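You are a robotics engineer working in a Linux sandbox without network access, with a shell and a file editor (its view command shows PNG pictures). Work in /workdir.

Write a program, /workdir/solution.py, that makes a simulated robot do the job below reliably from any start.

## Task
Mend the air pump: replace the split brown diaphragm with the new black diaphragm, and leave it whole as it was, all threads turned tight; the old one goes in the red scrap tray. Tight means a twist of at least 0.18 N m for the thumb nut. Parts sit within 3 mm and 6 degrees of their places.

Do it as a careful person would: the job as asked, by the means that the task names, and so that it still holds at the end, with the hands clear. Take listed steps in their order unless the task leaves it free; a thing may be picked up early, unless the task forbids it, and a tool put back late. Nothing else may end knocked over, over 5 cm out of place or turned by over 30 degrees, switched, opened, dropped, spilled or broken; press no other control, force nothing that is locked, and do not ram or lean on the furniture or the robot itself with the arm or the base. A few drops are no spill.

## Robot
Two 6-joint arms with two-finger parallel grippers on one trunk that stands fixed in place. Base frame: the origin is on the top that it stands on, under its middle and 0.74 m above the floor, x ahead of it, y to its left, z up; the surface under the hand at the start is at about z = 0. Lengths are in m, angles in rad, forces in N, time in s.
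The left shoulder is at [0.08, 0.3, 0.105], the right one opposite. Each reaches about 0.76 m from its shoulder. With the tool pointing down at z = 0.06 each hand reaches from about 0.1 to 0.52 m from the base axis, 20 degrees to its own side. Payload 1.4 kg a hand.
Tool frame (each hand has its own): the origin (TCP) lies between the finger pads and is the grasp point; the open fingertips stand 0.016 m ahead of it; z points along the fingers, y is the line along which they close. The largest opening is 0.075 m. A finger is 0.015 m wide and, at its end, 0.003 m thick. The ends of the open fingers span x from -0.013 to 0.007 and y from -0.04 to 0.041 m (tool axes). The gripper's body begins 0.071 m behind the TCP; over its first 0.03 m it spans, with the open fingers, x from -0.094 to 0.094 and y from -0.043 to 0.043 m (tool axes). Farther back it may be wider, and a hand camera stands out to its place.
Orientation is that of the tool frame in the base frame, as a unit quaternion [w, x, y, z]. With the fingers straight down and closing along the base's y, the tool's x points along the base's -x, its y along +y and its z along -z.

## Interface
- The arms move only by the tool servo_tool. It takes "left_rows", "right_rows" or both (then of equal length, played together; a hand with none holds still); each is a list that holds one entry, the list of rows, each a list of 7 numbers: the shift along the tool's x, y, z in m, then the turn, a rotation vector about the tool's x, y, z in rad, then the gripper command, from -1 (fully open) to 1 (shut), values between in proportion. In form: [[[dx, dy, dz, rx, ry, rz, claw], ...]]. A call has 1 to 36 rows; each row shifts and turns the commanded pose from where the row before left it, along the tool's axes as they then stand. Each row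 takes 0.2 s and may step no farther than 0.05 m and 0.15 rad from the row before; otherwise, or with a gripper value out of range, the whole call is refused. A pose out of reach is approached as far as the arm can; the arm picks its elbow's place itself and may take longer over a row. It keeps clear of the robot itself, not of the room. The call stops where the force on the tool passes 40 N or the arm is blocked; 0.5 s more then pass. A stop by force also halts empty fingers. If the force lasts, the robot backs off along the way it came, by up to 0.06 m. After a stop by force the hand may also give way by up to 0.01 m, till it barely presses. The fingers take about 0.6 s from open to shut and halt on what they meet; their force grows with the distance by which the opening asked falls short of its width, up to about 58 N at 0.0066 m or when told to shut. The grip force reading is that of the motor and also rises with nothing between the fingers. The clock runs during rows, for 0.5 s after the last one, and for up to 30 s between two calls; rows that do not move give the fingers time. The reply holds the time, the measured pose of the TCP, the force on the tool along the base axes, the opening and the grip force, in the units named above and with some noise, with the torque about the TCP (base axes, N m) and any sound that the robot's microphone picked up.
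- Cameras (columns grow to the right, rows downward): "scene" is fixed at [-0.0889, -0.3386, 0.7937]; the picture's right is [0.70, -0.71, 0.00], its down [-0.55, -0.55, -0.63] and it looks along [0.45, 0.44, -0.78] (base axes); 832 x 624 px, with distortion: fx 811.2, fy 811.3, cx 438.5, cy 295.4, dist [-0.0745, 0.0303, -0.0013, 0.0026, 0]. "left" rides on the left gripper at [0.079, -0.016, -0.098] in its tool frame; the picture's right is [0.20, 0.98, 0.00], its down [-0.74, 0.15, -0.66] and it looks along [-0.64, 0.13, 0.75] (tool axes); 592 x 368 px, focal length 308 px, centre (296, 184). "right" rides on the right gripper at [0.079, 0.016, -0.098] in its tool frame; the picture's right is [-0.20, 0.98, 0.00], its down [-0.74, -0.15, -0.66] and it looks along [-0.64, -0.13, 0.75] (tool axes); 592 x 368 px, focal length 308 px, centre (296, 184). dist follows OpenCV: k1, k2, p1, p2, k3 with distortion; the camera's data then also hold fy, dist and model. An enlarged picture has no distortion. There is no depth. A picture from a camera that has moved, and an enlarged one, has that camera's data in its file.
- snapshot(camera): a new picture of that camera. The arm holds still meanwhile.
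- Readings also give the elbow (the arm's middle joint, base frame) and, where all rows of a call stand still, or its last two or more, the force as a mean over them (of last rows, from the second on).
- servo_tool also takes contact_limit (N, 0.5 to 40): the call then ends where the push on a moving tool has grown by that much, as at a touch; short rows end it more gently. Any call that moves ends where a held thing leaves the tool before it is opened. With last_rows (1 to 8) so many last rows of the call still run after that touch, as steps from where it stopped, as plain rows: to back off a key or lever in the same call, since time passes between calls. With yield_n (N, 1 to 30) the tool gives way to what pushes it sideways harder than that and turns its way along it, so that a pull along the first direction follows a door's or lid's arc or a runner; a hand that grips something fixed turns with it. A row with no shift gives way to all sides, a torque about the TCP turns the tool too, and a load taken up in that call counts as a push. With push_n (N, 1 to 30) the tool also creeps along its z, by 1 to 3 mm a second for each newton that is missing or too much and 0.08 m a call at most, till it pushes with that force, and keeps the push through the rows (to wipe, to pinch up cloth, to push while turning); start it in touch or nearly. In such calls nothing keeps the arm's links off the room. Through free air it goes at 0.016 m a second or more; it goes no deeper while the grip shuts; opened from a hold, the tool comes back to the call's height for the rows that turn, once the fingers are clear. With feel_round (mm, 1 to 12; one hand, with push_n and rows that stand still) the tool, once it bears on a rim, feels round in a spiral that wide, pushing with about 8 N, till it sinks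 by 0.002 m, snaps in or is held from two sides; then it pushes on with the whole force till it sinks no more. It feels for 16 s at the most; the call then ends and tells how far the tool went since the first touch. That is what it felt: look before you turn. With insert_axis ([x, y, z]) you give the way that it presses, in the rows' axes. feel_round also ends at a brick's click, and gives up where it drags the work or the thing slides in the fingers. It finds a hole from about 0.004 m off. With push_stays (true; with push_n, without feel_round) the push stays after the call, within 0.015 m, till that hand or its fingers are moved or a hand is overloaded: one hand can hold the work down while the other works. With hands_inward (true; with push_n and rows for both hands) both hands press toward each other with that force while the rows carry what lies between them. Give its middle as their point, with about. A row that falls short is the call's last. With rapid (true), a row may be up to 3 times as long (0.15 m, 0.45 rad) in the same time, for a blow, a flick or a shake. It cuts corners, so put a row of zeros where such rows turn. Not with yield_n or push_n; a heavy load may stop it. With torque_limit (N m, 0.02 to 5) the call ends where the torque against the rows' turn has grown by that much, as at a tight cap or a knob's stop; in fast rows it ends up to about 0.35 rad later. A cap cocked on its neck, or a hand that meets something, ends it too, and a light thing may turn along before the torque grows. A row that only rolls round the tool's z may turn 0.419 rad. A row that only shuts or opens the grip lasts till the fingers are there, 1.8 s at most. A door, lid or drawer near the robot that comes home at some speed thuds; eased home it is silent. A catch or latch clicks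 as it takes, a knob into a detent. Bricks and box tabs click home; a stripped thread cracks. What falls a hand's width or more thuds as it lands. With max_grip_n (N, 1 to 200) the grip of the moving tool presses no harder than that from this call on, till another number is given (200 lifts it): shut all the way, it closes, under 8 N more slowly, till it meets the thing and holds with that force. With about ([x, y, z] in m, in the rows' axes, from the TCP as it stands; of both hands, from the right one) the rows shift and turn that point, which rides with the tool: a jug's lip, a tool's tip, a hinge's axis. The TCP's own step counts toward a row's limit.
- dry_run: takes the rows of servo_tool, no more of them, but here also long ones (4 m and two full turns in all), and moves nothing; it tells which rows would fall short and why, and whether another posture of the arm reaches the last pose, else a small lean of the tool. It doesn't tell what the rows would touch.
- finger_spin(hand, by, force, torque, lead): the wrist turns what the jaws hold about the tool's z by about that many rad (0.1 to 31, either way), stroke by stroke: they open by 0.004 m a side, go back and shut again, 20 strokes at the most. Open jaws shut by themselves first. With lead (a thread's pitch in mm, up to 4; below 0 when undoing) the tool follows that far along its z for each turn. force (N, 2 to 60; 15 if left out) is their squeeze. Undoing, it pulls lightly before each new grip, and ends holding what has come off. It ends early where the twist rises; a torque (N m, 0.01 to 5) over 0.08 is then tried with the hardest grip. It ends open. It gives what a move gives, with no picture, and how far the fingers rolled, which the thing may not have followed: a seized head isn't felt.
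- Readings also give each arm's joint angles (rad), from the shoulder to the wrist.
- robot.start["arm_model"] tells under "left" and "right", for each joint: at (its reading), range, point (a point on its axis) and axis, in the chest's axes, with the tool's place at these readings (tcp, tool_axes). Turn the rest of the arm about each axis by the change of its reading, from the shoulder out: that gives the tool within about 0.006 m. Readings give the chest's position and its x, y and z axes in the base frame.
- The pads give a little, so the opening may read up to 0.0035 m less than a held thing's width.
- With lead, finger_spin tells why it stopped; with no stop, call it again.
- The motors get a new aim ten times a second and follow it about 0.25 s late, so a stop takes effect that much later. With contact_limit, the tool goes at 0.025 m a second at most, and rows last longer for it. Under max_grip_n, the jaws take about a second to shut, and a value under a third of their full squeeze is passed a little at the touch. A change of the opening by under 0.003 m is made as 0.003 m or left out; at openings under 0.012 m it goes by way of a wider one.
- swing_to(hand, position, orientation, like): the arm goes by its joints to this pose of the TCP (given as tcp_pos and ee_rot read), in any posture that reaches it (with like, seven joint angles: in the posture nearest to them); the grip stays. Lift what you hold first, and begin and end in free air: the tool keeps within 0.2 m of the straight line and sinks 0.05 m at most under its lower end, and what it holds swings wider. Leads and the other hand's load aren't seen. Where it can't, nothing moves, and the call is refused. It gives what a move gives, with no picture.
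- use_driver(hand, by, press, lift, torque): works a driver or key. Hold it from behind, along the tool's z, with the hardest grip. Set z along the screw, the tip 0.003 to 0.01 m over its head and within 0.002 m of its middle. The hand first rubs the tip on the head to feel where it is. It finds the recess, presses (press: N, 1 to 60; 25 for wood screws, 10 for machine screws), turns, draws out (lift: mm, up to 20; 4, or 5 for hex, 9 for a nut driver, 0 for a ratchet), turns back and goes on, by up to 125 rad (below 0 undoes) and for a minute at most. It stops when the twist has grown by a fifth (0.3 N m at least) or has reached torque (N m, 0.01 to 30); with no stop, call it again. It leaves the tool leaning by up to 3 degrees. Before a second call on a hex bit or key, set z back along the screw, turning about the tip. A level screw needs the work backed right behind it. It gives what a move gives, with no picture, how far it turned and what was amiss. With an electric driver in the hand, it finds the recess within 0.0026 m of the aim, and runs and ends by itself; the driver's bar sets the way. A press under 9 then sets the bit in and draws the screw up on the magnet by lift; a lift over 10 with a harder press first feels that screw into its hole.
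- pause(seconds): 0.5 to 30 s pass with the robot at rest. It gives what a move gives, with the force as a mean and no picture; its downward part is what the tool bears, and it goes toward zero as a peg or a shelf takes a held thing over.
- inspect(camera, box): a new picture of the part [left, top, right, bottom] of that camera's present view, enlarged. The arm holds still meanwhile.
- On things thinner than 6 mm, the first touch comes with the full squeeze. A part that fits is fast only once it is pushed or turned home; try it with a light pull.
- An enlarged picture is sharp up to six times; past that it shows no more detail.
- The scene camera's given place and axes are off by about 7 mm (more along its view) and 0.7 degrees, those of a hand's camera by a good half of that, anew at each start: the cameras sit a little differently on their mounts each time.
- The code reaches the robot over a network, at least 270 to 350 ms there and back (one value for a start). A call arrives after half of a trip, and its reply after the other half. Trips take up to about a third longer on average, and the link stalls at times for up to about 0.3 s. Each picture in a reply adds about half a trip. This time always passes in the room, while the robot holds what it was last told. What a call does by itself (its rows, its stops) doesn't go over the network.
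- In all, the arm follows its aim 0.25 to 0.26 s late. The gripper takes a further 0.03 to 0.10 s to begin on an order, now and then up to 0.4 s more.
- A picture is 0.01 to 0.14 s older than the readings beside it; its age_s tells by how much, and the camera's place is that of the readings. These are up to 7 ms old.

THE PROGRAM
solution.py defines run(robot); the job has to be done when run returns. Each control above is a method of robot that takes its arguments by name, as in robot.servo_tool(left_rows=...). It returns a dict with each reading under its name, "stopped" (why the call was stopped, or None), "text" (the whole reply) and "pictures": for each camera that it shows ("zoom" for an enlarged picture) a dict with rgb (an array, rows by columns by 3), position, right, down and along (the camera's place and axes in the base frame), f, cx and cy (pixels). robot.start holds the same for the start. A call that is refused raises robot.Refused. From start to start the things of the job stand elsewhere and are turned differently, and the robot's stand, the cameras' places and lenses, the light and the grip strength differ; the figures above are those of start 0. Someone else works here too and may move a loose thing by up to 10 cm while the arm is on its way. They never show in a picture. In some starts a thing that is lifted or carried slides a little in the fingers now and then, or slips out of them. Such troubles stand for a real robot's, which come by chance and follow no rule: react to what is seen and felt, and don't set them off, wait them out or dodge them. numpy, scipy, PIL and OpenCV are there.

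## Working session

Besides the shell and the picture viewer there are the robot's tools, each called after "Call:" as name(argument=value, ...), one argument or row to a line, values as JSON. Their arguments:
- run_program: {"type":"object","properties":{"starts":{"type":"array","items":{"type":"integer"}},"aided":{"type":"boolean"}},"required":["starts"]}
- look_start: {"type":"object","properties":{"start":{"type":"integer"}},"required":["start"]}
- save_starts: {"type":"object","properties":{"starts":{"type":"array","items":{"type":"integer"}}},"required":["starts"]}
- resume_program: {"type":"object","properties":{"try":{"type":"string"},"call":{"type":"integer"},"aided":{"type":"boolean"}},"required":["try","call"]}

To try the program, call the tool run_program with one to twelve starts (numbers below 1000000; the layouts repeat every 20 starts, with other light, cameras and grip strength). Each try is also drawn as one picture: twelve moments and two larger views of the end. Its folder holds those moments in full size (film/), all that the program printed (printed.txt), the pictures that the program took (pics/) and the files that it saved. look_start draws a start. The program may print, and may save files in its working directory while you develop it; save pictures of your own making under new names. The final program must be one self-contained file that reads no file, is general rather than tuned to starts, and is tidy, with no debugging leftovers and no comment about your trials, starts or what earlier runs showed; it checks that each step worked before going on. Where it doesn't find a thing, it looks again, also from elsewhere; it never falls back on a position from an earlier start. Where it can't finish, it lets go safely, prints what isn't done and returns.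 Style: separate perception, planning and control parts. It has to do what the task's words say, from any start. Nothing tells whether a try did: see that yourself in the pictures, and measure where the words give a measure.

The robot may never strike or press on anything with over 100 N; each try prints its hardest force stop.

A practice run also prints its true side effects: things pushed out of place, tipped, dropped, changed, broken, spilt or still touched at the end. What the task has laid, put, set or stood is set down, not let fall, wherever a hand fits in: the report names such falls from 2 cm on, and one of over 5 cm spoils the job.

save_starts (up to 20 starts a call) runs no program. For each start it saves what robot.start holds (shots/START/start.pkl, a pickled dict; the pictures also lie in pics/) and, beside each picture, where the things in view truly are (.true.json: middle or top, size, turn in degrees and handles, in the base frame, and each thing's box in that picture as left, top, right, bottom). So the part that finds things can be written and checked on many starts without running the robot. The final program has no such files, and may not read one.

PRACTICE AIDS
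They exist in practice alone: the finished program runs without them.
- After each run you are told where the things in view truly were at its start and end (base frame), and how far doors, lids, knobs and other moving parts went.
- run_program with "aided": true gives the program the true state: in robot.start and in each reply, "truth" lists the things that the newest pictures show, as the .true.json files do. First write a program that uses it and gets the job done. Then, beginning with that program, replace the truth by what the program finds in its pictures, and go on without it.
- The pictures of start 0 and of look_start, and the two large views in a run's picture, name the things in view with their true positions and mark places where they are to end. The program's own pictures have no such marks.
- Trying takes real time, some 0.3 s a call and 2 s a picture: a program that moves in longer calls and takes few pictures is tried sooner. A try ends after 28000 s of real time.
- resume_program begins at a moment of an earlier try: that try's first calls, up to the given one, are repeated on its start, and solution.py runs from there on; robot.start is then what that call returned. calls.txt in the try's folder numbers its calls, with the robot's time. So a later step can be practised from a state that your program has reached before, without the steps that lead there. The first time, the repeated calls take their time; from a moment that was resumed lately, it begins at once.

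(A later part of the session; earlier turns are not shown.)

```bash
cd /workdir && cat src/40_kin.py src/42_clear.py src/45_plan.py
```

```text
# ======================================================================================
# Planning: the arm's kinematics and how far its true pose lies from its readings
# ======================================================================================

class Kinematics:
    """A yaw joint, three parallel pitch joints, and a wrist whose last two axes meet."""
    MARGINS = np.array([0.05, 0.05, 0.10, 0.10, 0.10, 0.06])
    STIFFNESS = np.array([80.0, 80, 80, 10, 10, 10])

    def __init__(self, model, chest):
        self.used = [i for i, axis in enumerate(model["axis"]) if any(axis)]
        self.at = np.array(model["at"])[self.used]
        self.axes = np.array([unit(model["axis"][i]) for i in self.used]) @ chest[:3, :3].T
        self.points = apply(chest, np.array(model["point"])[self.used])
        self.low, self.high = np.array(model["range"])[self.used].T
        u, _, vt = np.linalg.svd(np.array(model["tool_axes"]).T)
        self.tool = chest @ frame(u @ vt, model["tcp"])
        a, p = self.axes, self.points
        self.wrist = p[5] + a[5] * ((p[4] - p[5]) @ a[5])
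        self.wrist_in_tool = apply(inv(self.tool), self.wrist)
        self.base = p[0]

    def chain(self, q):
        """Joint axes, points on them and the tool's pose."""
        T, axes, points = np.eye(4), [], []
        for axis, point, angle in zip(self.axes, self.points, q - self.at):
            axes.append(T[:3, :3] @ axis)
            points.append(apply(T, point))
            T = T @ about(point, axis * angle)
        return np.array(axes), np.array(points), T @ self.tool

    def forward(self, q):
        return self.chain(q)[2]

    def inverse(self, T):
        """Joint angles with the elbow up, and the least room that a joint has left (below 0: out of reach)."""
        a, p = self.axes, self.points
        normal, d = a[1], np.zeros(6)
        d[0] = angle_about(a[0], self.wrist - p[0], apply(T, self.wrist_in_tool) - p[0])
        T = about(p[0], -a[0] * d[0]) @ T
        turn = T[:3, :3] @ self.tool[:3, :3].T
        roll_axis = turn @ a[5]
        d[4] = ((np.arcsin(np.clip(roll_axis @ normal, -1, 1)) - np.arcsin(a[5] @ normal))
                * np.sign(np.cross(a[4], a[5]) @ normal))
        pitch = angle_about(normal, rot(a[4] * d[4]) @ a[5], roll_axis)
        d[5] = rotvec(rot(-a[4] * d[4]) @ rot(-normal * pitch) @ turn) @ a[5]
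        reach = apply(T, self.wrist_in_tool) + rot(normal * pitch) @ (p[3] - self.wrist) - p[1]
        upper, fore = p[2] - p[1], p[3] - p[2]
        cosine = (reach @ reach - upper @ upper - fore @ fore) / (2 * norm(upper) * norm(fore))
        bent = angle_about(normal, upper, fore)
        d[2] = np.sign(bent) * np.arccos(np.clip(cosine, -1, 1)) - bent
        d[1] = angle_about(normal, upper + rot(normal * d[2]) @ fore, reach)
        d[3] = pitch - d[1] - d[2]
        q = self.at + d
        q[5] = wrap(q[5])
        room = (np.minimum(q - self.low, self.high - q) - self.MARGINS).min()
        return q, min(room, 3 * (0.97 - cosine))

    def loaded(self, T, force, point):
        """The aim at which the soft joints, with the tool held at T, exert a force at a point."""
        q = self.inverse(T)[0]
        axes, points, _ = self.chain(q)
        return self.forward(q + np.cross(axes, apply(T, point) - points) @ force / self.STIFFNESS)


class PoseError:
    """Learns, from looks at the grid, the twist between the tool's read pose and its true one.

    A Kalman filter over joint offsets, joint sag and small offsets at the base and at the tool;
    what the last look leaves unexplained is applied near the pose where it was taken.
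    """
    MEAN = np.r_[0, -0.007, 0.01, 0.015, 0, 0, -0.02, -0.035, -0.05, np.zeros(12)]
    SPREAD = np.r_[[0.025] * 6, [0.02] * 3, [0.014] * 2, 0.003, [0.007] * 2, 0.02, [0.001] * 3, [0.006] * 3]
    SCATTER = np.r_[[0.6 * MM] * 3, [0.003] * 3]

    def __init__(self, kinematics):
        self.kinematics = kinematics
        self.state, self.covariance = self.MEAN.copy(), np.diag(self.SPREAD ** 2)
        self.last = None

    def terms(self, read):
        axes, points, _ = self.kinematics.chain(self.kinematics.inverse(read)[0])
        tcp, R, zero = read[:3, 3], read[:3, :3], np.zeros((3, 3))
        joints = np.r_[np.cross(axes, tcp - points).T, axes.T]
        levers = np.cross(axes, apply(read, [-0.044, 0, -0.1]) - points)[:, 2]
        base = np.block([[np.eye(3), np.cross(np.eye(3), tcp - [0.3, 0, 0]).T], [zero, np.eye(3)]])
        return np.c_[joints, (joints * levers)[:, 1:4], base, np.block([[R, zero], [zero, R]])]

    def twist(self, read):
        twist = self.terms(read) @ self.state
        if self.last is not None:
            apart = difference(self.last[0], read)
            twist += self.last[1] * np.exp(-(norm(apart[:3]) / 0.12) ** 2 - (norm(apart[3:]) / 0.9) ** 2)
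        return twist

    def true(self, read):
        return nudged(read, self.twist(read))

    def read(self, true):
        read = true
        for _ in range(2):
            read = nudged(true, -self.twist(read))
        return read

    def doubt(self, read):
        A = self.terms(read)
        return A @ self.covariance @ A.T + np.diag(self.SCATTER ** 2)

    def learn(self, read, true, covariance):
        A, twist = self.terms(read), difference(read, true)
        gain = self.covariance @ A.T @ inv(self.doubt(read) + covariance)
        self.state = self.state + gain @ (twist - A @ self.state)
        self.covariance = self.covariance - gain @ A @ self.covariance
        self.last = read, twist - A @ self.state


class Arm:
    """One arm's model, in terms of the tool's true pose."""

    def __init__(self, side, start):
        self.side = side
        self.kinematics = Kinematics(start["arm_model"][side], frame(np.array(start["chest axes"]).T, start["chest position"]))
        self.error = PoseError(self.kinematics)
        self.mount = np.eye(4)

    @property
    def base(self):
        return self.kinematics.base * [1, 1, 0]

    def azimuth(self, point):
        return np.arctan2(point[1] - self.base[1], point[0] - self.base[0])

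    def room(self, pose):
        return self.kinematics.inverse(self.error.read(pose))[1]

    def swing(self, start, goal):
        """Poses from start to goal with the joints turning evenly."""
        a, b = (self.kinematics.inverse(self.error.read(pose))[0] for pose in (start, goal))
        count = int(np.abs(b - a).max() / 0.1) + 1
        return [self.error.true(self.kinematics.forward(a + (b - a) * k / count)) for k in range(1, count)] + [goal]

    def limbs(self, read):
        """Clouds of points round the arm's links, with the tool at a read pose."""
        joints = self.kinematics.chain(self.kinematics.inverse(read)[0])[1]
        spine = np.r_[[self.base], joints[1:4], apply(read, [self.kinematics.wrist_in_tool, (-0.04, 0, -0.1)])]
        ball = np.array([unit(corner) for corner in product((-1, 0, 1), repeat=3)]) * 0.06
        return [np.r_[a + ball, b + ball] for a, b in zip(spine, spine[1:])]


# ======================================================================================
# Planning: keeping clear
# ======================================================================================

AMPLE = 0.03
CRUISE = 0.095


class Hull(Wire):
    """The solid between two rectangles (x0, x1, y0, y1, z), in millimetres."""

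    def __init__(self, *rectangles):
        near, far = (np.array([(x0, y0, z), (x1, y0, z), (x1, y1, z), (x0, y1, z)]) * MM
                     for x0, x1, y0, y1, z in rectangles)
        super().__init__([*zip(near, far), *zip(near, np.roll(near, 1, 0)), *zip(far, np.roll(far, 1, 0))])
        planes = np.unique(ConvexHull(np.r_[near, far]).equations.round(9), axis=0)
        self.normals, self.offsets = planes[:, :3], -planes[:, 3]


class Solid:
    """Convex shapes with points on their edges."""

    def __init__(self, shapes, step=6 * MM):
        self.shapes = [shape for shape in shapes if shape.normals is not None]
        self.points = edge_points(self.shapes, step)
        self.low, self.high = self.points.min(0) - AMPLE, self.points.max(0) + AMPLE

    def distances(self, points):
        near, result = ((points > self.low) & (points < self.high)).all(1), np.full(len(points), np.inf)
        if near.any():
            result[near] = np.min([(points[near] @ shape.normals.T - shape.offsets).max(1) for shape in self.shapes], 0)
        return result


@cache
def gripper(side, gap_mm):
    shapes, half, camera = [], gap_mm / 2, -16 if side == "left" else 16
    for sign in (-1, 1):
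        tip, knee, root = ((back, front, sign * half, sign * (half + thickness), z) for back, front, thickness, z in
                           ((-4.5, 5.5, 3, 16), (-29, 6, 7.5, -12), (-88, 7, 26, -71)))
        shapes += [Hull(tip, knee), Hull(knee, root)]
    width = max(43, half + 26)
    return Solid(shapes + [Box((-94, -width, -101), (8, width, -71)), Box((8, camera - 15, -118), (96, camera + 15, -84)),
                           Box((-82, -38, -215), (-6, 38, -101))])


def headroom(body, tool, obstacles):
    """The room round a hand's body, beyond a margin that grows away from the fingertips."""
    def margins(points):
        return 0.07 * norm(points - UP * FINGERTIP, axis=1)

    points, margin = apply(tool, body.points), margins(body.points)
    room = min(AMPLE, (points[:, 2] - margin).min())
    for obstacle in obstacles:
        if (obstacle.low < points.max(0)).all() and (obstacle.high > points.min(0)).all():
            theirs = apply(inv(tool), obstacle.points)
            room = min(room, (obstacle.distances(points) - margin).min(), (body.distances(theirs) - margins(theirs)).min())
    return room


def surroundings(bench, arms, *left_out):
    """The board, the leaflet that leans back behind it, the robot's feet and the things on the board."""
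    board, leaflet = Box((-300, -145, 0), (300, 145, 9)), Hull((-300, 300, 160, 400, 0), (-300, 300, 350, 400, 265))
    feet = [placed([Box((-40, -95, 0), (40, 95, 8)), Cylinder(0, 48, 0, 150)], flat(*arm.base)) for arm in arms]
    return ([Solid(placed([shape], bench.board), 0.1) for shape in (board, leaflet)]
            + [Solid(shapes, 0.02) for shapes in feet + [[Cylinder(0, 62, 0, 150)]]]
            + [Solid(shapes) for shapes in bench.things(*left_out)])


def lifted(arm, body, tool, height):
    """The pose raised till the body is above a height, and leaned outward as far as the arm needs for that."""
    axis = rot(UP * arm.azimuth(tool[:3, 3])) @ [0, -1, 0]
    for lean in np.arange(0, 60, 3) * DEG:
        pose = nudged(tool, np.r_[ZERO, axis * lean])
        pose = raised(pose, max(0, height - apply(pose, body.points)[:, 2].min()))
        if arm.room(pose) > 0:
            return pose
    return None


def route(arm, body, start, goal, obstacles):
    """The legs of a clear way, each a list of poses: straight on if it is short, else up, across and down."""
    tight = min(5 * MM, headroom(body, start, obstacles), headroom(body, goal, obstacles)) - 2 * MM
    twist, direct = difference(start, goal), between(start, goal, 0.015, 0.1)
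    if norm(twist[:3]) < 0.07 and norm(twist[3:]) < 0.6:
        if all(headroom(body, pose, obstacles) > tight and arm.room(pose) > -0.04 for pose in direct):
            return [direct]
    for height in CRUISE + np.arange(5) * 0.02:
        a, b = (lifted(arm, body, pose, height) for pose in (start, goal))
        if a is not None and b is not None:
            legs = between(start, a, 0.02, 0.12), arm.swing(a, b), between(b, goal, 0.02, 0.12)
            if all(headroom(body, pose, obstacles) > need for leg, need in zip(legs, (tight, 4 * MM, tight)) for pose in leg):
                return legs
    raise Trouble(f"there is no clear way for the {arm.side} hand")


# ======================================================================================
# Planning: where the hands look from, take the parts and put them
# ======================================================================================

PLAY = 16 * MM  # how much wider than a part the fingers open
HEADINGS = np.arange(24) * 15 * DEG
SIGHT = np.dstack([*np.mgrid[-0.8:0.8:7j, -0.55:0.25:5j], np.ones((7, 5))]).reshape(-1, 3)


def rest_pose(arm):
    return pointing_down(arm.base + [0.22, 0, 0.175], 0, 22 * DEG)


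def outlook(arm, tool, board):
    """The share of the hand's picture that the board fills."""
    camera = inv(board) @ tool @ arm.mount
    rays = SIGHT @ camera[:3, :3].T
    ground = camera[:3, 3] + rays * camera[2, 3] / np.maximum(-rays[:, 2:], 1e-3)
    return (np.abs(ground[:, :2]) < BOARD_HALF).all(1).mean()


def awkwardness(arm, tool, board):
    return np.arccos(np.clip(-tool[2, 2], -1, 1)) / (20 * DEG) + 3 * max(0, 0.7 - outlook(arm, tool, board))


def vantages(arm, point, board, obstacles, back=0.03):
    """Poses from which the hand's camera sees a point, the best first."""
    body, options = gripper(arm.side, 75), []
    for heading in HEADINGS:
        tool = lifted(arm, body, pointing_down(point - rot(UP * heading) @ [back, 0, 0], heading), CRUISE + 0.01)
        if tool is not None and headroom(body, tool, obstacles) > 5 * MM:
            options.append((awkwardness(arm, tool, board), tool))
    return [tool for _, tool in sorted(options, key=lambda option: option[0])]


def two_sides(tools):
    """The best of these vantages, and the best one that looks from another side."""
    if not tools:
        raise Trouble("a place is out of the hand's sight")
    return tools[:1] + [tool for tool in tools if tool[:2, 0] @ tools[0][:2, 0] < 0.3][:1]


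def corner_vantages(arm, board):
    """Poses from which the hand's camera sees the grid together with the board's end on the arm's side."""
    end = np.sign(apply(inv(board), arm.base)[0])
    for inset, turn in ((0.02, 55), (0.06, 30), (0.0, 85), (0.1, 10)):
        tool = board @ pointing_down([end * (BOARD_HALF[0] - inset), -0.03, 0], (90 + end * turn) * DEG)
        tool = lifted(arm, gripper(arm.side, 75), tool, CRUISE + 0.015)
        if tool is not None:
            yield tool


def look_spot(arm, part):
    """The point nearest to a part that the arm reaches with ease."""
    way = (part.pose[:3, 3] - arm.base) * [1, 1, 0]
    return arm.base + unit(way) * min(norm(way), 0.42)


def grasp_of(kind, lean, heading=0.0):
    """The part's pose in the frame of a tool that pinches it without the fingertips passing its underside."""
    beyond = 7 * MM
    if abs(lean) < 60 * DEG:
        beyond = min(beyond, (kind.pinch[2] - 2 * MM - 4 * MM * abs(np.sin(lean))) / np.cos(lean))
    return inv(pointing_down(kind.pinch, heading, lean) @ flat(z=beyond - FINGERTIP))


def is_upright(pose):
    return tilt_of(pose) < 10 * DEG


def grasps_of(part, pose):
    if not is_upright(pose) and not part.period:
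        leans = tilt_of(pose) + np.array([-40, -34, -27, -18, -8, 0, 12, 25]) * DEG
        return [grasp_of(part.kind, sign * lean) for sign in (1, -1) for lean in leans]
    return [grasp_of(part.kind, lean * DEG, heading) for lean in (0, 6, -6, 12, -12, 19, -19, 27, -27)
            for heading in ((0, np.pi) if part.period else (0,))]


def spins(part, pose):
    """The poses that are as good as this one; a tilted round part is taken with the fingers closing level."""
    if part.period:
        return [pose]
    level = np.arctan2(pose[2, 1], pose[2, 0])
    return [pose @ flat(yaw=yaw) for yaw in (HEADINGS if is_upright(pose) else (level, level + np.pi))]


@dataclass
class Reach:
    """A hand's pose at a part's pose."""
    cost: float
    pose: np.ndarray
    tool: np.ndarray


def choose(arm, part, grasp, options, rise, board, obstacles):
    """The best of the part's poses, given with costs, that the hand can come down to with this grasp."""
    body, best = gripper(arm.side, int(min(part.kind.width + PLAY, OPEN) / MM)), None
    reaches = [Reach(cost, pose, pose @ inv(grasp)) for cost, pose in options]
    reaches = [reach for reach in reaches if reach.tool[2, 2] < -0.7 and norm(reach.tool[:3, 3] - arm.base) < 0.62]
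    for reach in reaches:
        reach.cost += awkwardness(arm, reach.tool, board)
    for reach in sorted(reaches, key=lambda reach: reach.cost):
        if best and reach.cost > best.cost:
            break
        room = arm.room(raised(reach.tool, rise))
        room = min(room, arm.room(reach.tool)) if room > 0 else room
        reach.cost += 8 * max(0, 0.15 - room)
        if room > 0 and (not best or reach.cost < best.cost):
            if all(headroom(body, raised(reach.tool, dz), obstacles) > 0 for dz in (0, rise / 2, rise)):
                best = reach
    return best


class Goal:
    """The poses, with costs, that a part is to be brought to, and how far above them it comes straight down."""

    def __init__(self, options, rise=0.025):
        self.options, self.rise = options, rise


def seat_goal(bench, part):
    return Goal([(0, pose) for pose in spins(part, bench.pump.pose @ part.seat)], part.kind.rise)


def tray_goal(bench, part):
    spots = [(norm(xy) / 20, bench.tray.pose @ flat(*np.array(xy) * MM, 4 * MM)) for xy in product((-12, 0, 12), repeat=2)]
    return Goal([(cost, pose) for cost, spot in spots for pose in spins(part, spot)], 0.03)


def parking_cost(bench, part, pose, things):
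    """How badly a place suits a part that is to wait there; infinite if it is off the board or touches something."""
    footprint = apply(pose, part.kind.footprint)
    gap = things.query(footprint[:, :2])[0].min()
    rim = (BOARD_HALF - np.abs(apply(inv(bench.board), footprint)[:, :2])).min()
    if gap < 0.02 or rim < 0.005 or bench.level(pose[:3, 3]) != BOARD_TOP:
        return np.inf
    apart = norm(pose[:2, 3] - bench.pump.pose[:2, 3])
    return 60 * max(0, 0.05 - gap) + 30 * max(0, 0.03 - rim) + 15 * max(0, 0.15 - apart) + apart


def ground_plan(bench, part):
    return cKDTree(edge_points(bench.others(part))[:, :2])


def parking_goal(bench, part, users):
    """Free places on the board that these arms reach well."""
    things, options = ground_plan(bench, part), []
    for x, y in product(np.arange(-0.27, 0.271, 0.03), np.arange(-0.11, 0.111, 0.0275)):
        spot = apply(bench.board, [x, y, BOARD_TOP])
        spans = [norm(spot - arm.base) for arm in users]
        if max(spans) < 0.46 and min(spans) > 0.16:
            poses = [flat(*spot, yaw) for yaw in HEADINGS[::2] + yaw_of(bench.board)]
            costs = [parking_cost(bench, part, pose, things) for pose in (poses[:6] if part.period else poses[:1])]
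            options += [(costs[k % len(costs)] + 12 * max(0, max(spans) - 0.3), pose) for k, pose in enumerate(poses)]
    return Goal(sorted((option for option in options if option[0] < np.inf), key=lambda option: option[0])[:240])


def righting_goal(parking, part, grasp):
    """Parking places, with a tilted part turned as far upright as the hand can lean."""
    lean, options = np.arctan2(grasp[2, 0], -grasp[2, 2]), []
    for tilt in np.unique(np.maximum(abs(lean) - np.array([40, 34, 26, 14, 0]) * DEG, 0)):
        lying = part.resting(0, 0, 0, 0, np.sign(lean) * tilt)
        options += [(cost + tilt / (6 * DEG), pose @ lying) for cost, pose in parking.options[:96]]
    return Goal(options)


@dataclass
class Transfer:
    cost: float
    arm: Arm
    grasp: np.ndarray
    pick: Reach


def plan_transfer(arms, part, goal_for, bench, obstacles, current=None):
    """The hand and the grasp that serve best for taking a part and bringing it to its goal, if any do."""
    pose, best = bench.pose_of(part), None
    rise = 0.03 if part.sits is None else max(0.03, part.kind.rise)
    picks = [(arm, grasp, choose(arm, part, grasp, [(0.4 * (arm is not current), spun) for spun in spins(part, pose)],
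                                 rise, bench.board, obstacles)) for arm in arms for grasp in grasps_of(part, pose)]
    for arm, grasp, pick in sorted((entry for entry in picks if entry[2]), key=lambda entry: entry[2].cost):
        if best and pick.cost > best.cost:
            break
        goal = goal_for(arm, grasp)
        place = choose(arm, part, grasp, goal.options, goal.rise, bench.board, obstacles)
        if place and (not best or pick.cost + place.cost < best.cost):
            best = Transfer(pick.cost + place.cost, arm, grasp, pick)
    return best
```

```bash
cd /workdir && cat src/47_two.py src/50_hand.py src/55_station.py
```

```text
# ======================================================================================
# Planning: turning a nut, and holding the pump down while the other hand pulls
# ======================================================================================

@dataclass
class Strokes:
    """A grasp on a nut, and the headings between which the hand can turn it."""
    cost: float
    arm: Arm
    grasp: np.ndarray
    low: float
    high: float

    def tool(self, pose, heading):
        return flat(*pose[:3, 3], heading) @ inv(self.grasp)


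def plan_strokes(arms, nut, bench, obstacles, current):
    seat, plans = bench.pump.pose @ nut.seat, []
    for arm, lean in product(arms, np.array([0, 4, 8, 12, 17, 22]) * DEG):
        body, grasp = gripper(arm.side, int((nut.kind.width + PLAY) / MM)), grasp_of(nut.kind, lean)

        def serves(heading):
            tool = flat(*seat[:3, 3], heading) @ inv(grasp)
            return min(arm.room(tool), arm.room(raised(tool, 0.025))) > 0 and headroom(body, tool, obstacles) > -1 * MM

        headings = arm.azimuth(seat[:3, 3]) + np.arange(-100, 101, 10) * DEG
        run = max((list(run) for good, run in groupby(headings, serves) if good), key=len, default=[])
        if len(run) > 8:
            cost = lean / (10 * DEG) + (21 - len(run)) / 4 + 0.4 * (arm is not current)
            plans.append(Strokes(cost, arm, grasp, run[0], run[-1]))
    if not plans:
        raise Trouble(f"no hand can turn the {nut.name}")
    return min(plans, key=lambda plan: plan.cost)


PRESS_SPOTS = (12, 0, 22), (12, -13, 22), (12, 13, 22), (37, 0, 34), (-33, -18, 22), (-33, 18, 22)
PUMP_WEIGHT = 5.0


@dataclass
class Hold:
    """Shut fingertips on the chassis at a spot, given in the pump's frame."""
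    arm: Arm
    spot: np.ndarray
    tool: np.ndarray

    @property
    def cost(self):
        return self.press_for(16) / 4 + np.arccos(-self.tool[2, 2]) / (30 * DEG)

    @cached_property
    def solid(self):
        return Solid(placed(gripper(self.arm.side, 0).shapes, self.tool), 0.012)

    def press_for(self, pull):
        """The force that keeps the chassis from tipping over any of its edges under a pull at the boss."""
        edges = np.array([(1, 0, 78), (-1, 0, 78), (0, 1, 28), (0, -1, 28)])
        boss, spot = (edges[:, 2] - edges[:, :2] @ xy for xy in ((-12, 0), self.spot[:2] / MM))
        return ((pull * boss - PUMP_WEIGHT * edges[:, 2]) / spot).max()


def holds(arm, pump, obstacles):
    body, tips = gripper(arm.side, 0), np.array([(x, y, 16) for x in (-4.5, 5.5) for y in (-3, 3)]) * MM
    for spot, turn, lean, roll in product(np.array(PRESS_SPOTS) * MM, range(-60, 61, 20), (30, 42, 54, 66),
                                          (-105, -70, -35, 0, 35, 70, 105)):
        point = apply(pump, spot)
        R = pointing_down(ZERO, arm.azimuth(point) + turn * DEG, lean * DEG)[:3, :3] @ rot(UP * roll * DEG)
        corners = tips @ R.T
        tool = frame(R, point - np.r_[corners[:, :2].mean(0), corners[:, 2].min()])
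        if apply(tool, body.points)[:, 2].min() > 0.02 and min(arm.room(tool), arm.room(raised(tool, 0.05))) > 0.05:
            if headroom(body, raised(tool, 4 * MM), obstacles) > 2.5 * MM:
                yield Hold(arm, spot, tool)


def pulls(arm, part, pose, board, obstacles):
    body = gripper(arm.side, int((part.kind.width + PLAY) / MM))
    for spun, lean in product(spins(part, pose), (0, 10, -10, 20, -20, 30)):
        grasp = grasp_of(part.kind, lean * DEG)
        tool = spun @ inv(grasp)
        if min(arm.room(tool), arm.room(raised(tool, 0.05))) > 0.03 and headroom(body, tool, obstacles) > 0:
            yield Transfer(awkwardness(arm, tool, board), arm, grasp, Reach(0, spun, tool))


def plan_pulls(arms, bench):
    """Pairs of a hold on the chassis and a grasp on the old diaphragm that leave each other room, the best first."""
    part, pairs, ranked = bench.old, [], []
    for puller, holder in (arms, arms[::-1]):
        grasps = list(pulls(puller, part, bench.pose_of(part), bench.board, surroundings(bench, arms, part)))
        if grasps:
            pairs += product(holds(holder, bench.pump.pose, surroundings(bench, arms)), grasps)
    for hold, pull in sorted(pairs, key=lambda pair: pair[0].cost + pair[1].cost):
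        cost, body = hold.cost + pull.cost, gripper(pull.arm.side, int((part.kind.width + PLAY) / MM))
        while ranked and ranked[0][0] < cost:
            yield ranked.pop(0)[1:]
        if norm(apply(hold.tool, (-0.03, 0, -0.09)) - apply(pull.pick.tool, (-0.03, 0, -0.09))) > 0.11:
            room = AMPLE
            for dz in (0, 0.02, 0.04):
                room = min(room, headroom(body, raised(pull.pick.tool, dz), [hold.solid])) if room > 4 * MM else room
            if room > 4 * MM:
                ranked = sorted(ranked + [(cost + max(0, 0.014 - room) / (4 * MM), hold, pull)], key=lambda entry: entry[0])
    yield from (entry[1:] for entry in ranked)


# ======================================================================================
# Control: one hand
# ======================================================================================

class Hand(Arm):
    """Moves one hand by true poses, and looks with its camera."""

    def __init__(self, robot, side):
        super().__init__(side, robot.start)
        self.robot, self.reply = robot, robot.start
        self.claw, self.aim, self.heard = -1.0, None, ""
        self.given_mount, self.looks = inv(self.read) @ View(robot.start["pictures"][side]).given, 1
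        self.mount, self.calibrated, self.grey = self.given_mount.copy(), False, np.float32([4.9, 0, 0])
        self.load, self.grasp, self.partner = None, None, None

    def reading(self, name):
        return np.array(self.reply[f"{self.side}_{name}"])

    @property
    def read(self):
        w, x, y, z = self.reading("ee_rot")
        return frame(Rotation.from_quat([x, y, z, w]).as_matrix(), self.reading("tcp_pos"))

    @property
    def pose(self):
        return self.error.true(self.read)

    @property
    def gap(self):
        return float(self.reading("finger_gap"))

    @property
    def body(self):
        empty = gripper(self.side, int(self.gap / MM))
        return Solid(empty.shapes + placed(self.load.shapes, self.grasp)) if self.load else empty

    @property
    def clouds(self):
        """Points round each piece of the gripper, in the tool's frame."""
        return [edge_points([shape], 0.02) for shape in gripper(self.side, int(self.gap / MM)).shapes]

    def mask(self, view, tool, margin):
        """The pixels of this hand's view that the two grippers cover."""
        other = self.partner.pose
        return finger_mask(view, tool, self.gap, margin) | view.mask(apply(other, cloud) for cloud in self.partner.clouds)

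    def picture(self):
        view = View(self.robot.snapshot(camera=self.side)["pictures"][self.side])
        view.gap = self.gap
        self.looks += 1
        scatter = difference(self.given_mount, inv(self.read) @ view.given)
        self.given_mount = nudged(self.given_mount, np.clip(scatter, -0.002, 0.002) / min(self.looks, 20))
        return view

    def look(self, board):
        """A picture whose pose is taken from the grid where that shows; the arm's model learns from it."""
        view = self.picture()
        read = view.given @ inv(self.given_mount)
        tool = self.error.true(read)
        view.pose = tool @ self.mount
        view.covered = self.mask(view, tool, 3)
        lever = np.eye(6)
        lever[:3, 3:] = np.cross(np.eye(3), view.eye - tool[:3, 3]).T
        doubt = lever @ (self.error.doubt(read) + np.diag([1.5 * MM] * 3 + [0.008] * 3) ** 2) @ lever.T
        covariance = register(view, board, doubt, inv(self.mount)[:3, 3])
        if covariance is not None and not self.calibrated:
            self.calibrated = count_squares(view, board)
        if covariance is not None and self.calibrated and self.aim is None:
            self.error.learn(read, view.pose @ inv(self.mount), inv(lever) @ covariance @ inv(lever).T)
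        view.tool = view.pose @ inv(self.mount)
        view.balance(board, self.grey)
        self.grey = view.grey
        if self.load:
            self.load.pose = view.tool @ self.grasp
        return view

    def close_up(self, view, points):
        """An enlarged picture of what lies round these points, posed like the view just taken."""
        uv = view.project(points)
        half = np.clip(0.65 * (np.ptp(uv, axis=0) / view.size).max(), 0.12, 0.5) * view.size
        middle = np.clip((uv.min(0) + uv.max(0)) / 2, half, view.size - half)
        box = [int(value) for value in np.r_[middle - half, middle + half]]
        zoom = View(self.robot.inspect(camera=self.side, box=box)["pictures"]["zoom"])
        zoom.pose, zoom.grey = view.pose @ inv(view.given) @ zoom.given, view.grey
        zoom.covered = self.mask(zoom, view.tool, int(2 * zoom.f / view.f))
        return zoom

    def rows(self, reads, start=None, limits=(0.045, 0.14)):
        """Rows through poses as they read."""
        rows, here = [], self.read if start is None else start
        for read in reads:
            for pose in between(here, read, *limits):
                step = inv(here) @ pose
                rows.append([float(value) for value in (*step[:3, 3], *rotvec(step[:3, :3]), self.claw)])
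                here = pose
        return rows

    def rows_along(self, legs, start=None):
        """Rows through legs of true poses, with a halt between the legs."""
        here, rows = self.read if start is None else start, []
        for leg in legs:
            reads = [self.error.read(pose) for pose in leg]
            rows += self.still(bool(rows)) + self.rows(reads, here)
            here = reads[-1]
        return rows

    def still(self, count=1):
        return [[0.0] * 6 + [float(self.claw)]] * count

    def send(self, rows, **options):
        """Plays rows; returns why they were stopped, if they were."""
        for first in range(0, len(rows), 36):
            self.reply = self.robot.servo_tool(**{f"{self.side}_rows": [rows[first:first + 36]]}, **options)
            self.heard += " ".join(line for line in self.reply["text"].splitlines() if "heard" in line)
            if self.load and self.gap < 6 * MM:
                raise Lost(self.load, f"has slipped out of the {self.side} hand")
            if self.reply["stopped"]:
                return self.reply["stopped"]
        return None

    def follow(self, legs, tolerance=5 * MM):
        """Goes along legs of poses, corrects what is left beyond the tolerance and makes sure of being there."""
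        target = legs[-1][-1]
        for _ in range(4):
            stopped = self.send(self.rows_along(legs))
            off = difference(self.pose, target)
            left = max(norm(off[:3]), 0.05 * norm(off[3:]))
            if stopped or left > 0.025:
                raise Trouble(f"the {self.side} hand was held up ({stopped or 'it fell short'})")
            if left < tolerance:
                return
            legs = [between(self.pose, target, 0.01, 0.1)]
        if left > tolerance + 3 * MM:
            raise Trouble(f"the {self.side} hand does not get to its place")

    def move(self, target, tolerance=5 * MM, step=0.012):
        self.follow([between(self.pose, target, step, 0.1)], tolerance)

    def sink(self, depth, step=4 * MM):
        """Goes straight down, whether or not something stops the hand on the way."""
        self.send(self.rows_along([between(self.pose, raised(self.pose, -depth), step, 0.1)]))

    def turn(self, pivot, angle, rise=0.0, **options):
        """Turns about the vertical through a point in one quick stroke; returns why that was stopped, if it was."""
        start, shares = self.pose, np.linspace(0, 1, int(abs(angle) / (17 * DEG)) + 2)[1:]
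        reads = [self.error.read(raised(about(pivot, UP * angle * share) @ start, rise * share)) for share in shares]
        return self.send(self.rows(reads, limits=(0.1, 0.4)), rapid=True, **options)

    def exert(self, force=ZERO, point=ZERO, at=None):
        """Loads the joints so that the tool, held where it is or at a read pose, exerts this force at a point."""
        aim = self.kinematics.loaded(self.read if at is None else at, force, point)
        start, self.aim = self.read if self.aim is None else self.aim, aim
        return self.send(self.rows([aim], start, (8 * MM, 0.05)) + self.still(2))

    def relax(self):
        if self.aim is not None:
            self.exert()
            self.aim = None

    def open(self, gap):
        self.claw, self.load = 1 - 2 * min(gap, OPEN) / OPEN, None
        self.send(self.still())

    def shut(self, force):
        self.claw = 1.0
        self.send(self.still(), max_grip_n=force)


# ======================================================================================
# Control: getting the hands about, and keeping track of the things
# ======================================================================================

class Station:
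    """The two hands and the scene camera at the bench."""

    def __init__(self, robot):
        self.robot, self.bench, self.scene_pose, self.current = robot, None, None, None
        self.hands = left, right = Hand(robot, "left"), Hand(robot, "right")
        left.partner, right.partner = right, left

    def obstacles(self, *left_out):
        held = [hand.load for hand in self.hands if hand.load]
        return surroundings(self.bench, self.hands, *left_out, *held)

    def travel(self, hand, goal, tolerance=8 * MM):
        obstacles = self.obstacles() + [Solid(placed(hand.partner.body.shapes, hand.partner.pose), 0.015)]
        hand.follow(route(hand, hand.body, hand.pose, goal, obstacles), tolerance)

    def rest(self, hand):
        if norm(difference(hand.pose, rest_pose(hand))[:3]) > 0.04:
            self.travel(hand, rest_pose(hand), 0.02)

    def use(self, hand):
        """Gives a hand the bench to itself."""
        self.rest(hand.partner)
        self.current = hand
        if not hand.calibrated:
            self.calibrate(hand)

    def nearest_hand(self, point):
        return min(self.hands, key=lambda hand: norm(hand.base - point) - 0.1 * (hand is self.current) + 0.3 * bool(hand.load))

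    def calibrate(self, hand):
        """Learns how the hand's camera sits, and where the hand is among the squares of the grid."""
        for tool in corner_vantages(hand, self.bench.board):
            self.travel(hand, tool, 0.02)
            views = []
            for gap in (20 * MM, 45 * MM, OPEN):
                hand.open(gap)
                views.append(hand.picture())
            mount, support = fit_mount(views, hand.given_mount)
            if support > 0.4:
                hand.mount = mount
                hand.look(self.bench.board)
                if hand.calibrated:
                    return
        raise Trouble(f"the {hand.side} hand's camera does not make out the board")

    def overview(self):
        """A picture from the scene camera; the first one tells where the board lies."""
        view = View(self.robot.snapshot(camera="scene")["pictures"]["scene"])
        view.covered = view.mask(cloud for hand in self.hands for cloud in hand.limbs(hand.read) + [
            apply(hand.read, 1.15 * cloud) for cloud in hand.clouds])
        if self.bench is None:
            seen, support = find_board(view)
            if support < 0.3:
                raise Trouble("the board is not to be seen")
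            self.bench = Bench(flat(*seen[:2, 3], 0, yaw_of(seen)))
            self.scene_pose = self.bench.board @ inv(seen) @ view.pose
        view.pose, board = self.scene_pose, self.bench.board
        register(view, board, np.diag([6 * MM] * 3 + [0.008] * 3) ** 2, apply(inv(view.pose), board[:3, 3]))
        view.balance(board, np.float32([4.9, 0, 0]))
        self.scene_pose = view.pose
        return view

    def lookouts(self, point):
        """Views for a search round a point, from ever more places."""
        yield self.overview()
        for hand in self.hands:
            self.rest(hand)
        yield self.overview()
        spots = [apply(self.bench.board, [x, y, 0]) for x in (-0.26, -0.09, 0.09, 0.26) for y in (-0.15, 0.05)]
        for spot in [point * [1, 1, 0]] + sorted(spots, key=lambda spot: norm(spot - point)):
            hand = self.nearest_hand(spot)
            self.use(hand)
            for tool in two_sides(vantages(hand, spot, self.bench.board, self.obstacles())):
                self.travel(hand, tool)
                yield hand.look(self.bench.board)

    def find_lost(self):
        """Looks for the parts whose places are not known, till all are found."""
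        bench = self.bench
        lost = [part for part in bench.parts[::-1] if part.lost]
        for view in self.lookouts(lost[0].pose[:3, 3]) if lost else ():
            for part in lost:
                sighting = search([view], part, bench)
                if sighting:
                    part.place(sighting.pose)
                    part.examined = False
            lost = [part for part in lost if part.lost]
            if not lost:
                return
        if lost:
            raise Trouble(f"the {lost[0].name} cannot be found")

    def views(self, hand, points=None):
        view = hand.look(self.bench.board)
        return [view] if points is None else [view, hand.close_up(view, points)]

    def confirm(self, views, part):
        """Measures a loose part, or the pump, which should be where it was last seen."""
        bench, before = self.bench, part.pose
        sighting = best_of([Sighting(judges_of(views, part, bench), before)])
        if sighting is None or not part.examined:
            sighting = best_of([sighting, search(views[:1], part, bench)])
        if sighting is None:
            raise Lost(part)
        part.place(sighting.pose)
        part.examined |= bool(part.period)
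        if norm(part.pose[:3, 3] - before[:3, 3]) > 0.012 or abs(tilt_of(part.pose) - tilt_of(before)) > 0.3:
            part.examined = False
            raise Trouble(f"the {part.name} has moved")

    def measure(self, views, part):
        """Measures a part where it lies, or where it sits on the pump."""
        bench = self.bench
        if part.sits is None:
            return self.confirm(views, part)
        self.confirm(views, bench.pump)
        sighting = sight_seated(views, part, bench)
        if sighting is None:
            raise Lost(part)
        part.sits = inv(bench.pump.pose) @ sighting.pose

    def visit(self, part):
        """Takes a hand over a part and measures it."""
        point = self.bench.pose_of(part)[:3, 3]
        hand = self.nearest_hand(point)
        self.use(hand)
        self.travel(hand, two_sides(vantages(hand, point, self.bench.board, self.obstacles()))[0])
        self.measure(self.views(hand), part)
        return hand

    def examine(self, part):
        """Tells how a small round part lies, from close-ups from two sides."""
        hand, close_ups, seen = self.nearest_hand(part.pose[:3, 3]), [], []
        self.use(hand)
        for tool in two_sides(vantages(hand, part.pose[:3, 3], self.bench.board, self.obstacles(), 0.08)):
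            self.travel(hand, tool)
            view = hand.look(self.bench.board)
            sighting = search([view], part, self.bench)
            if sighting is None:
                raise Lost(part)
            part.place(sighting.pose)
            seen.append(apply(part.pose, part.kind.pinch))
            close_ups.append(hand.close_up(view, apply(part.pose, edge_points(part.shapes))))
        sighting = search(close_ups, part, self.bench) if norm(seen[0] - seen[-1]) < 0.02 else None
        if sighting is None:
            raise Trouble(f"the {part.name} has moved")
        part.place(sighting.pose)
        part.examined = True
```

```bash
cd /workdir && cat src/57_skills.py dev/80_dev.py dev/full.py build.sh tr.sh
```

```text
# ======================================================================================
# Control: taking, setting down and fitting parts
# ======================================================================================

class Handling(Station):

    def holder(self, part):
        return next((hand for hand in self.hands if hand.load is part), None)

    def approach(self, hand, part, tool):
        """Brings the open fingers round a part, from above and by sight, to about this pose."""
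        bench, gap = self.bench, min(part.kind.width + PLAY, OPEN)
        anchor = bench.pose_of(part)

        def aim():
            pose = bench.pose_of(part)
            if part.period:
                return pose @ inv(anchor) @ tool
            return flat(*(apply(pose, part.kind.pinch) - apply(anchor, part.kind.pinch))) @ tool

        if abs(hand.gap - gap) > 3 * MM:
            hand.open(gap)
        hover = lifted(hand, hand.body, tool, tool[2, 3] + 0.035)
        self.travel(hand, raised(tool, 0.03) if hover is None else hover)
        for height, tolerance in ((0.022, 2 * MM), (0, 1.5 * MM)):
            self.measure(self.views(hand), part)
            hand.move(raised(aim(), height), tolerance)
        self.measure(self.views(hand), part)
        if norm(difference(hand.pose, aim())[:3]) > 1.5 * MM:
            hand.move(aim(), 1.5 * MM)

    def grip(self, hand, part, force):
        hand.shut(force)
        if not 0.3 * part.kind.width < hand.gap < part.kind.width + 4 * MM:
            raise Trouble(f"the fingers have not got hold of the {part.name}")

    def take(self, hand, part, pose):
        """From now on the gripped part, which is at this pose, goes with the hand."""
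        hand.load, hand.grasp = part, inv(hand.pose) @ pose
        hand.grasp[1, 3] -= apply(hand.grasp, part.kind.pinch)[1]
        part.pose, part.sits = pose, None

    def check_hold(self, hand, points=None):
        """Sees how the load sits in the fingers, and returns the views."""
        part = hand.load
        own = apply(hand.pose @ hand.grasp, edge_points(part.shapes))
        views = self.views(hand, None if points is None else np.r_[own, points])
        sighting = sight_held(views, part, views[0].tool, hand.grasp)
        if sighting.good:
            hand.grasp = inv(views[0].tool) @ sighting.pose @ hand.grasp
            part.pose = views[0].tool @ hand.grasp
        return views

    def pick(self, part, plan):
        hand, bench = plan.arm, self.bench
        self.use(hand)
        spin = inv(bench.pose_of(part)) @ plan.pick.pose
        self.approach(hand, part, plan.pick.tool)
        pose, rise = bench.pose_of(part) @ spin, 0.03 if part.sits is None else max(0.03, part.kind.rise)
        self.grip(hand, part, part.kind.grip)
        self.take(hand, part, pose)
        hand.move(raised(hand.pose, rise), step=6 * MM)
        self.check_hold(hand)

    def set_down(self, hand, reach, rise):
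        """Lowers the load till it stands, lets go and sees where it has come to lie."""
        part = hand.load
        self.travel(hand, raised(reach.tool, rise))
        view = self.check_hold(hand)[0]
        self.check_neighbours(view, part, reach.pose)
        tool = reach.pose @ inv(hand.grasp)
        if hand.room(tool) < -0.03 or headroom(gripper(hand.side, int(hand.gap / MM)), tool, self.obstacles()) < -3 * MM:
            raise Trouble(f"the {part.name} has shifted in the fingers")
        hand.move(raised(tool, 6 * MM), 2 * MM)
        hand.sink(hand.pose[2, 3] - tool[2, 3] + 1.5 * MM)
        hand.open(part.kind.width + PLAY)
        part.place(reach.pose)
        part.examined = is_upright(reach.pose)
        hand.move(raised(tool, 0.03))
        if is_upright(reach.pose):
            self.confirm(self.views(hand), part)

    def check_neighbours(self, view, part, pose):
        """Makes sure that the tray is under a part that goes into it, and that any other place is still bare."""
        if self.bench.level(pose[:3, 3]) > BOARD_TOP:
            return self.confirm([view], self.bench.tray)
        intruders = [other for other in self.bench.parts if other is not part and other.sits is None
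                     and covers(view, other, apply(pose, 1.2 * part.kind.footprint), self.bench)]
        for other in intruders:
            self.confirm([view], other)

    def stand_up(self, part):
        """Turns a tilted round part toward upright, and moves it to where that can go on."""
        parkings = {hand: parking_goal(self.bench, part, [hand]) for hand in self.hands}
        self.bring(part, lambda hand, grasp: righting_goal(parkings[hand], part, grasp))

    def plan(self, part, goal_for):
        return plan_transfer(self.hands, part, goal_for, self.bench, self.obstacles(part), self.current)

    def reach_for(self, hand, goal):
        return choose(hand, hand.load, hand.grasp, goal.options, goal.rise, self.bench.board, self.obstacles())

    def bring(self, part, goal_for):
        """Takes a part, if it is not yet held, and sets it down at a goal."""
        if not self.holder(part):
            plan = self.plan(part, goal_for)
            if plan is None:
                raise Trouble(f"no hand can move the {part.name}")
            self.pick(part, plan)
        hand = self.holder(part)
        goal = goal_for(hand, hand.grasp)
        reach = self.reach_for(hand, goal)
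        if reach is None:
            raise Trouble(f"the {hand.side} hand has no place for the {part.name}")
        self.set_down(hand, reach, goal.rise)

    def park(self, part, shared=False):
        goals = {hand: parking_goal(self.bench, part, self.hands if shared else [hand]) for hand in self.hands}
        self.bring(part, lambda hand, grasp: goals[hand] if part.period else righting_goal(goals[hand], part, grasp))

    def fetch(self, part, goal_of):
        """Gets a part into a hand that can take it to a goal, by way of the other hand if need be."""
        for _ in range(12):
            hand, goal = self.holder(part), goal_of(self.bench, part)
            if hand:
                reach = self.reach_for(hand, goal)
                if reach:
                    return hand, reach, goal.rise
                self.park(part, shared=True)
            elif part.sits is None and not part.period and not part.examined:
                self.examine(part)
            elif not part.period and not is_upright(self.bench.pose_of(part)):
                self.stand_up(part)
            elif plan := self.plan(part, lambda hand, grasp: goal):
                self.pick(part, plan)
            else:
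                self.park(part, shared=True)
        raise Trouble(f"no hand can bring the {part.name} to its place")

    def line_up(self, hand, part, reach):
        """Holds the load just over its pins, and measures both; returns its seat in the pump's frame."""
        bench = self.bench
        seat = inv(bench.pump.pose) @ reach.pose
        for height in np.unique([max(part.kind.rise, part.kind.entry + 0.02), part.kind.entry + 0.012])[::-1]:
            tool = raised(bench.pump.pose @ seat, height) @ inv(hand.grasp)
            if height > part.kind.entry + 0.015:
                self.travel(hand, tool if hand.room(tool) > 0 else raised(reach.tool, part.kind.rise), 2 * MM)
            else:
                hand.move(tool, 1.5 * MM, 6 * MM)
            pins = apply(bench.pump.pose @ seat, part.kind.footprint + UP * part.kind.entry)
            self.confirm(self.check_hold(hand, pins), bench.pump)
        return seat

    def engage(self, hand, part, reach):
        """Sets the load on its pins, trying again beside the spot till it is seen to sink onto them."""
        seat, entry, pressed, touched = self.line_up(hand, part, reach), part.kind.entry, 0.0, False
        for _ in range(10):
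            goal = self.bench.pump.pose @ seat
            off = difference(goal, part.pose)
            if off[2] < entry - 2 * MM and norm(off[:2]) < 2.5 * MM:
                return goal
            astray = norm(off[:2]) + abs(off[5]) * part.kind.footprint[:, 0].max() * 0.5 * bool(part.period)
            over = off[2] < entry + 5 * MM
            depth = entry - 4.5 * MM if over and (astray < 2 * MM or touched) else entry + 2.5 * MM
            top = max(entry + 5 * MM, off[2]) + pressed
            legs = [] if over and astray < 0.6 * MM and not touched else [[raised(goal, top) @ inv(hand.grasp)]]
            last = legs[0][0] if legs else hand.pose
            legs.append(between(last, raised(last, depth + pressed - (top if legs else off[2])), 1.2 * MM, 0.1))
            hand.send(hand.rows_along(legs))
            touched = depth < entry
            self.check_hold(hand) if touched and off[2] < entry + 1 * MM else hand.look(self.bench.board)
            pressed = max(0.0, part.pose[2, 3] - goal[2, 3] - depth) if touched else 0.0
        hand.move(raised(hand.pose, 0.015))
        raise Trouble(f"the {part.name} does not go onto its pins")

    def let_go(self, hand, part):
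        """Leaves the load on the pump."""
        hand.open(part.kind.width + PLAY)
        part.sits = part.seat
        hand.move(raised(hand.pose, 0.03))
        self.measure(self.views(hand, apply(self.bench.pose_of(part), edge_points(part.shapes))), part)


# ---------------------------------------------------------------- dev only
import pickle, time, os, sys, traceback
np.set_printoptions(precision=2, suppress=True, linewidth=200)
SC=np.array([1e3,1e3,1e3,57.3,57.3,57.3])
def pad(): print('.'+' '*2500+'.')
def ypr(T): return np.round(Rotation.from_matrix(T[:3,:3]@np.diag([-1.,1,-1])).as_euler('ZYX',degrees=True),1)
def ps(T): return f"({T[0,3]*1e3:.1f},{T[1,3]*1e3:.1f},{T[2,3]*1e3:.1f}) y{yaw_of(T)/DEG:.1f} t{tilt_of(T)/DEG:.1f}"
class G: n=0; t=0; depth=0; truth=None; events=[]; t0=time.time(); out=open('trace.txt','w'); last=None
def say(*a): print(f"{G.n:4d} {'  '*G.depth}"+' '.join(str(x) for x in a),file=G.out,flush=True)
def extra(r): return [l[:160] for l in r['text'].split('\n') if not l.startswith(('left_','right_','time','chest','left joints','right joints'))]
class Counting:
    def __init__(s,robot): s.__dict__.update(robot=robot,start=robot.start,Refused=robot.Refused)
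    def __getattr__(s,k):
        f=getattr(s.robot,k)
        def g(*a,**kw):
            G.n+=1; r=f(*a,**kw); G.last=r
            if k=='servo_tool':
                side='left' if 'left_rows' in kw else 'right'; x=extra(r)
                say(f"> {side[0]} {len(kw[side+'_rows'][0])}r",*[f'{a}={b}' for a,b in kw.items() if 'rows' not in a],np.round(np.array(r[side+'_tcp_pos'])*1e3,1),'F',np.array(r[side+'_ft_force']),'Mz',r[side+'_wrist_torque'][2],'gap',round(r[side+'_finger_gap']*1e3,1),r['stopped'] or '',x or '')
            elif k=='dry_run': say('> dry',r['text'][:110])
            if r.get('truth'): G.truth=r['truth']
            return r
        return g
def desc(x):
    if isinstance(x,Part): return x.name
    if isinstance(x,Hand): return x.side
    if isinstance(x,np.ndarray) and x.shape==(4,4): return ps(x)
    if isinstance(x,Sighting): return f"L{x.likeness:.2f} S{x.support:.2f} n{x.found:.0f} v{x.shown:.2f} {'' if x.good else 'BAD '}{ps(x.pose)}"
    if isinstance(x,(bool,float,int,str,type(None),np.floating,np.bool_)): return str(x)[:8]
    if isinstance(x,Reach): return f'reach c{x.cost:.1f} {ps(x.pose)} tool{ypr(x.tool)}'
    if isinstance(x,Transfer): return f'transfer {x.arm.side} c{x.cost:.1f} {desc(x.pick)}'
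    if isinstance(x,Strokes): return f'strokes {x.arm.side} c{x.cost:.1f} {x.low/DEG:.0f}..{x.high/DEG:.0f} lean{np.arccos(-x.grasp[2,2])/DEG:.0f}'
    if isinstance(x,Hold): return f'hold {x.arm.side} {x.spot*1e3} {ypr(x.tool)}'
    return ''
def trace(owner,name,enter=True):
    f=globals()[name] if owner is None else getattr(owner,name)
    def g(*a,**k):
        args=' '.join(d for d in map(desc,a) if d); t=time.process_time()
        if enter: say(name,args)
        G.depth+=1
        try: r=f(*a,**k)
        finally: G.depth-=1
        if not enter or desc(r) not in('','None'): say('=' if enter else name,'' if enter else args,'->',desc(r),f'[{time.process_time()-t:.1f}s]' if time.process_time()-t>1 else '')
        return r
    globals().__setitem__(name,g) if owner is None else setattr(owner,name,g)
for n in 'calibrate find_lost visit examine approach pick set_down stand_up park fetch line_up engage let_go unscrew lift_nut twist hold_down pull_off push_home start_nut make_safe'.split():
    trace(next(c for c in (Station,Handling,Job) if n in c.__dict__),n)
for n in 'search sight_seated sight_held plan_strokes plan_transfer pump_stays_down count_squares'.split(): trace(None,n,False)
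trace(Handling,'reach_for',False); trace(Job,'fits_both',False)
def tag(v): v.n=G.n; return v
def vmeta(v): return dict(n=v.n,f=v.f,centre=v.centre,given=v.given,pose=v.pose,grey=v.grey,registered=v.registered,covered=cv2.imencode('.png',v.covered)[1],tool=getattr(v,'tool',None))
def snap(bench): return dict(board=bench.board,parts=[dict(pose=p.pose,sits=p.sits,seat=p.seat,lost=p.lost,examined=p.examined) for p in bench.parts])
def record(kind,views,part,bench,**more):
    with open('events.pkl','ab') as f: pickle.dump(dict(kind=kind,views=[vmeta(v) for v in views],part=part.name,bench=bench and snap(bench),truth=G.truth,**more),f)
_look,_close,_over,_confirm,_search,_seated,_held,_mount=Hand.look,Hand.close_up,Station.overview,Station.confirm,search,sight_seated,sight_held,fit_mount
def look(h,board):
    before=h.pose; v=tag(_look(h,board)); say('look',h.side,'' if v.registered else 'UNREG',np.round(v.tool[:3,3]*1e3,1),ypr(v.tool),'innov',np.round(difference(before,v.tool)*SC,1),'grey',v.grey); return v
def overview(s): v=tag(_over(s)); say('overview',v.registered,ps(s.bench.board),v.grey); return v
def confirm(s,views,part):
    record('confirm',views,part,s.bench); x=Sighting(judges_of(views,part,s.bench),part.pose); say('confirm',part.name,desc(x),'d',np.round(difference(part.pose,x.pose)*SC,1)[[0,1,5]]); return _confirm(s,views,part)
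def search(views,part,bench): record('search',views,part,bench); return _search(views,part,bench)
def sight_seated(views,part,bench):
    record('seated',views,part,bench); r=_seated(views,part,bench)
    if r: say('  off seat',np.round(difference(part.seat,inv(bench.pump.pose)@r.pose)*SC,1))
    return r
def sight_held(views,part,tool,grasp):
    record('held',views,part,None,tool=tool,grasp=grasp); r=_held(views,part,tool,grasp); say('  slid',np.round(difference(np.eye(4),inv(tool)@r.pose)*SC,1)); return r
def fit_mount(views,given): r=_mount(views,given); say('mount',r[0][:3,3]*1e3,given[:3,3]*1e3,round(r[1],2)); return r
Hand.look,Hand.close_up,Station.overview,Station.confirm=look,(lambda h,v,p: tag(_close(h,v,p))),overview,confirm
def checkpoint(job,k):
    robot=job.robot; job.robot=None
    for h in job.hands: h.robot=None; h.reply={a:b for a,b in h.reply.items() if a!='pictures'}
    pickle.dump((G.n,job),open(f'step{k}.ck','wb')); job.robot=robot
    for h in job.hands: h.robot=robot
def main(robot,resume=None,stop=99,hook=None):
    robot=Counting(robot); k=0
    try:
        if resume:
            G.n,job=load(resume); job.robot=robot; k=int(resume.split('step')[1][:-3])
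            for h in job.hands: h.robot=robot
        else: job=Job(robot); job.attempt(job.survey)
        steps=job.steps()
        try:
            while k<min(len(steps),stop):
                checkpoint(job,k); say('=== STEP',k,steps[k][0],f'real {time.time()-G.t0:.0f}s cpu {time.process_time():.0f}s'); job.attempt(steps[k][1]); k+=1
            checkpoint(job,k)
        except Trouble as trouble: say('GAVE UP',trouble); print('GAVE UP at',k); job.make_safe(trouble)
        job.finish(); say('=== END',k,f'real {time.time()-G.t0:.0f}s cpu {time.process_time():.0f}s')
    except Exception: say('CRASH',traceback.format_exc()); print('CRASH')
    pad()
_print=print
def print(*a,**k):
    if 'file' not in k and a and str(a[0]).startswith('Trouble'): say('!!!',*a)
    _print(*a,**k)
def load(path):
    class U(pickle.Unpickler):
        def find_class(s,m,n): return globals()[n] if n in globals() and not m.startswith(('numpy','builtins','functools')) else super().find_class(m,n)
    return U(open(path,'rb')).load()
def run(robot): main(robot)
#!/bin/bash
# ./build.sh            -> final solution.py from src/
# ./build.sh dev/x.py.. -> src + dev extras
cd /workdir
if [ $# -eq 0 ]; then cat src/*.py > solution.py; else cat src/*.py dev/80_dev.py "$@" > solution.py; fi
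python3 -c "import ast;ast.parse(open('solution.py').read())" && wc -l solution.py
#!/bin/bash
# tr.sh run-prefix [from-call [to-call]] : trace without servo lines unless V=1
d=$(ls -d /workdir/runs/${1}* | tail -1); echo $d
awk -v a=${2:-0} -v b=${3:-99999} '($1+0>=a && $1+0<=b) || $1!~/^[0-9]/' $d/trace.txt | { if [ -z "$V" ]; then grep -v '^ *[0-9]* *> '; else cat; fi; } | { if [ -z "$L" ]; then grep -v '^ *[0-9]* *look [lr][a-z]*  '; else cat; fi; } | sed 's/\([^ ]\)  */\1 /g; s/\[ /[/g; s/ \]/]/g' | cut -c1-${W:-170}
```

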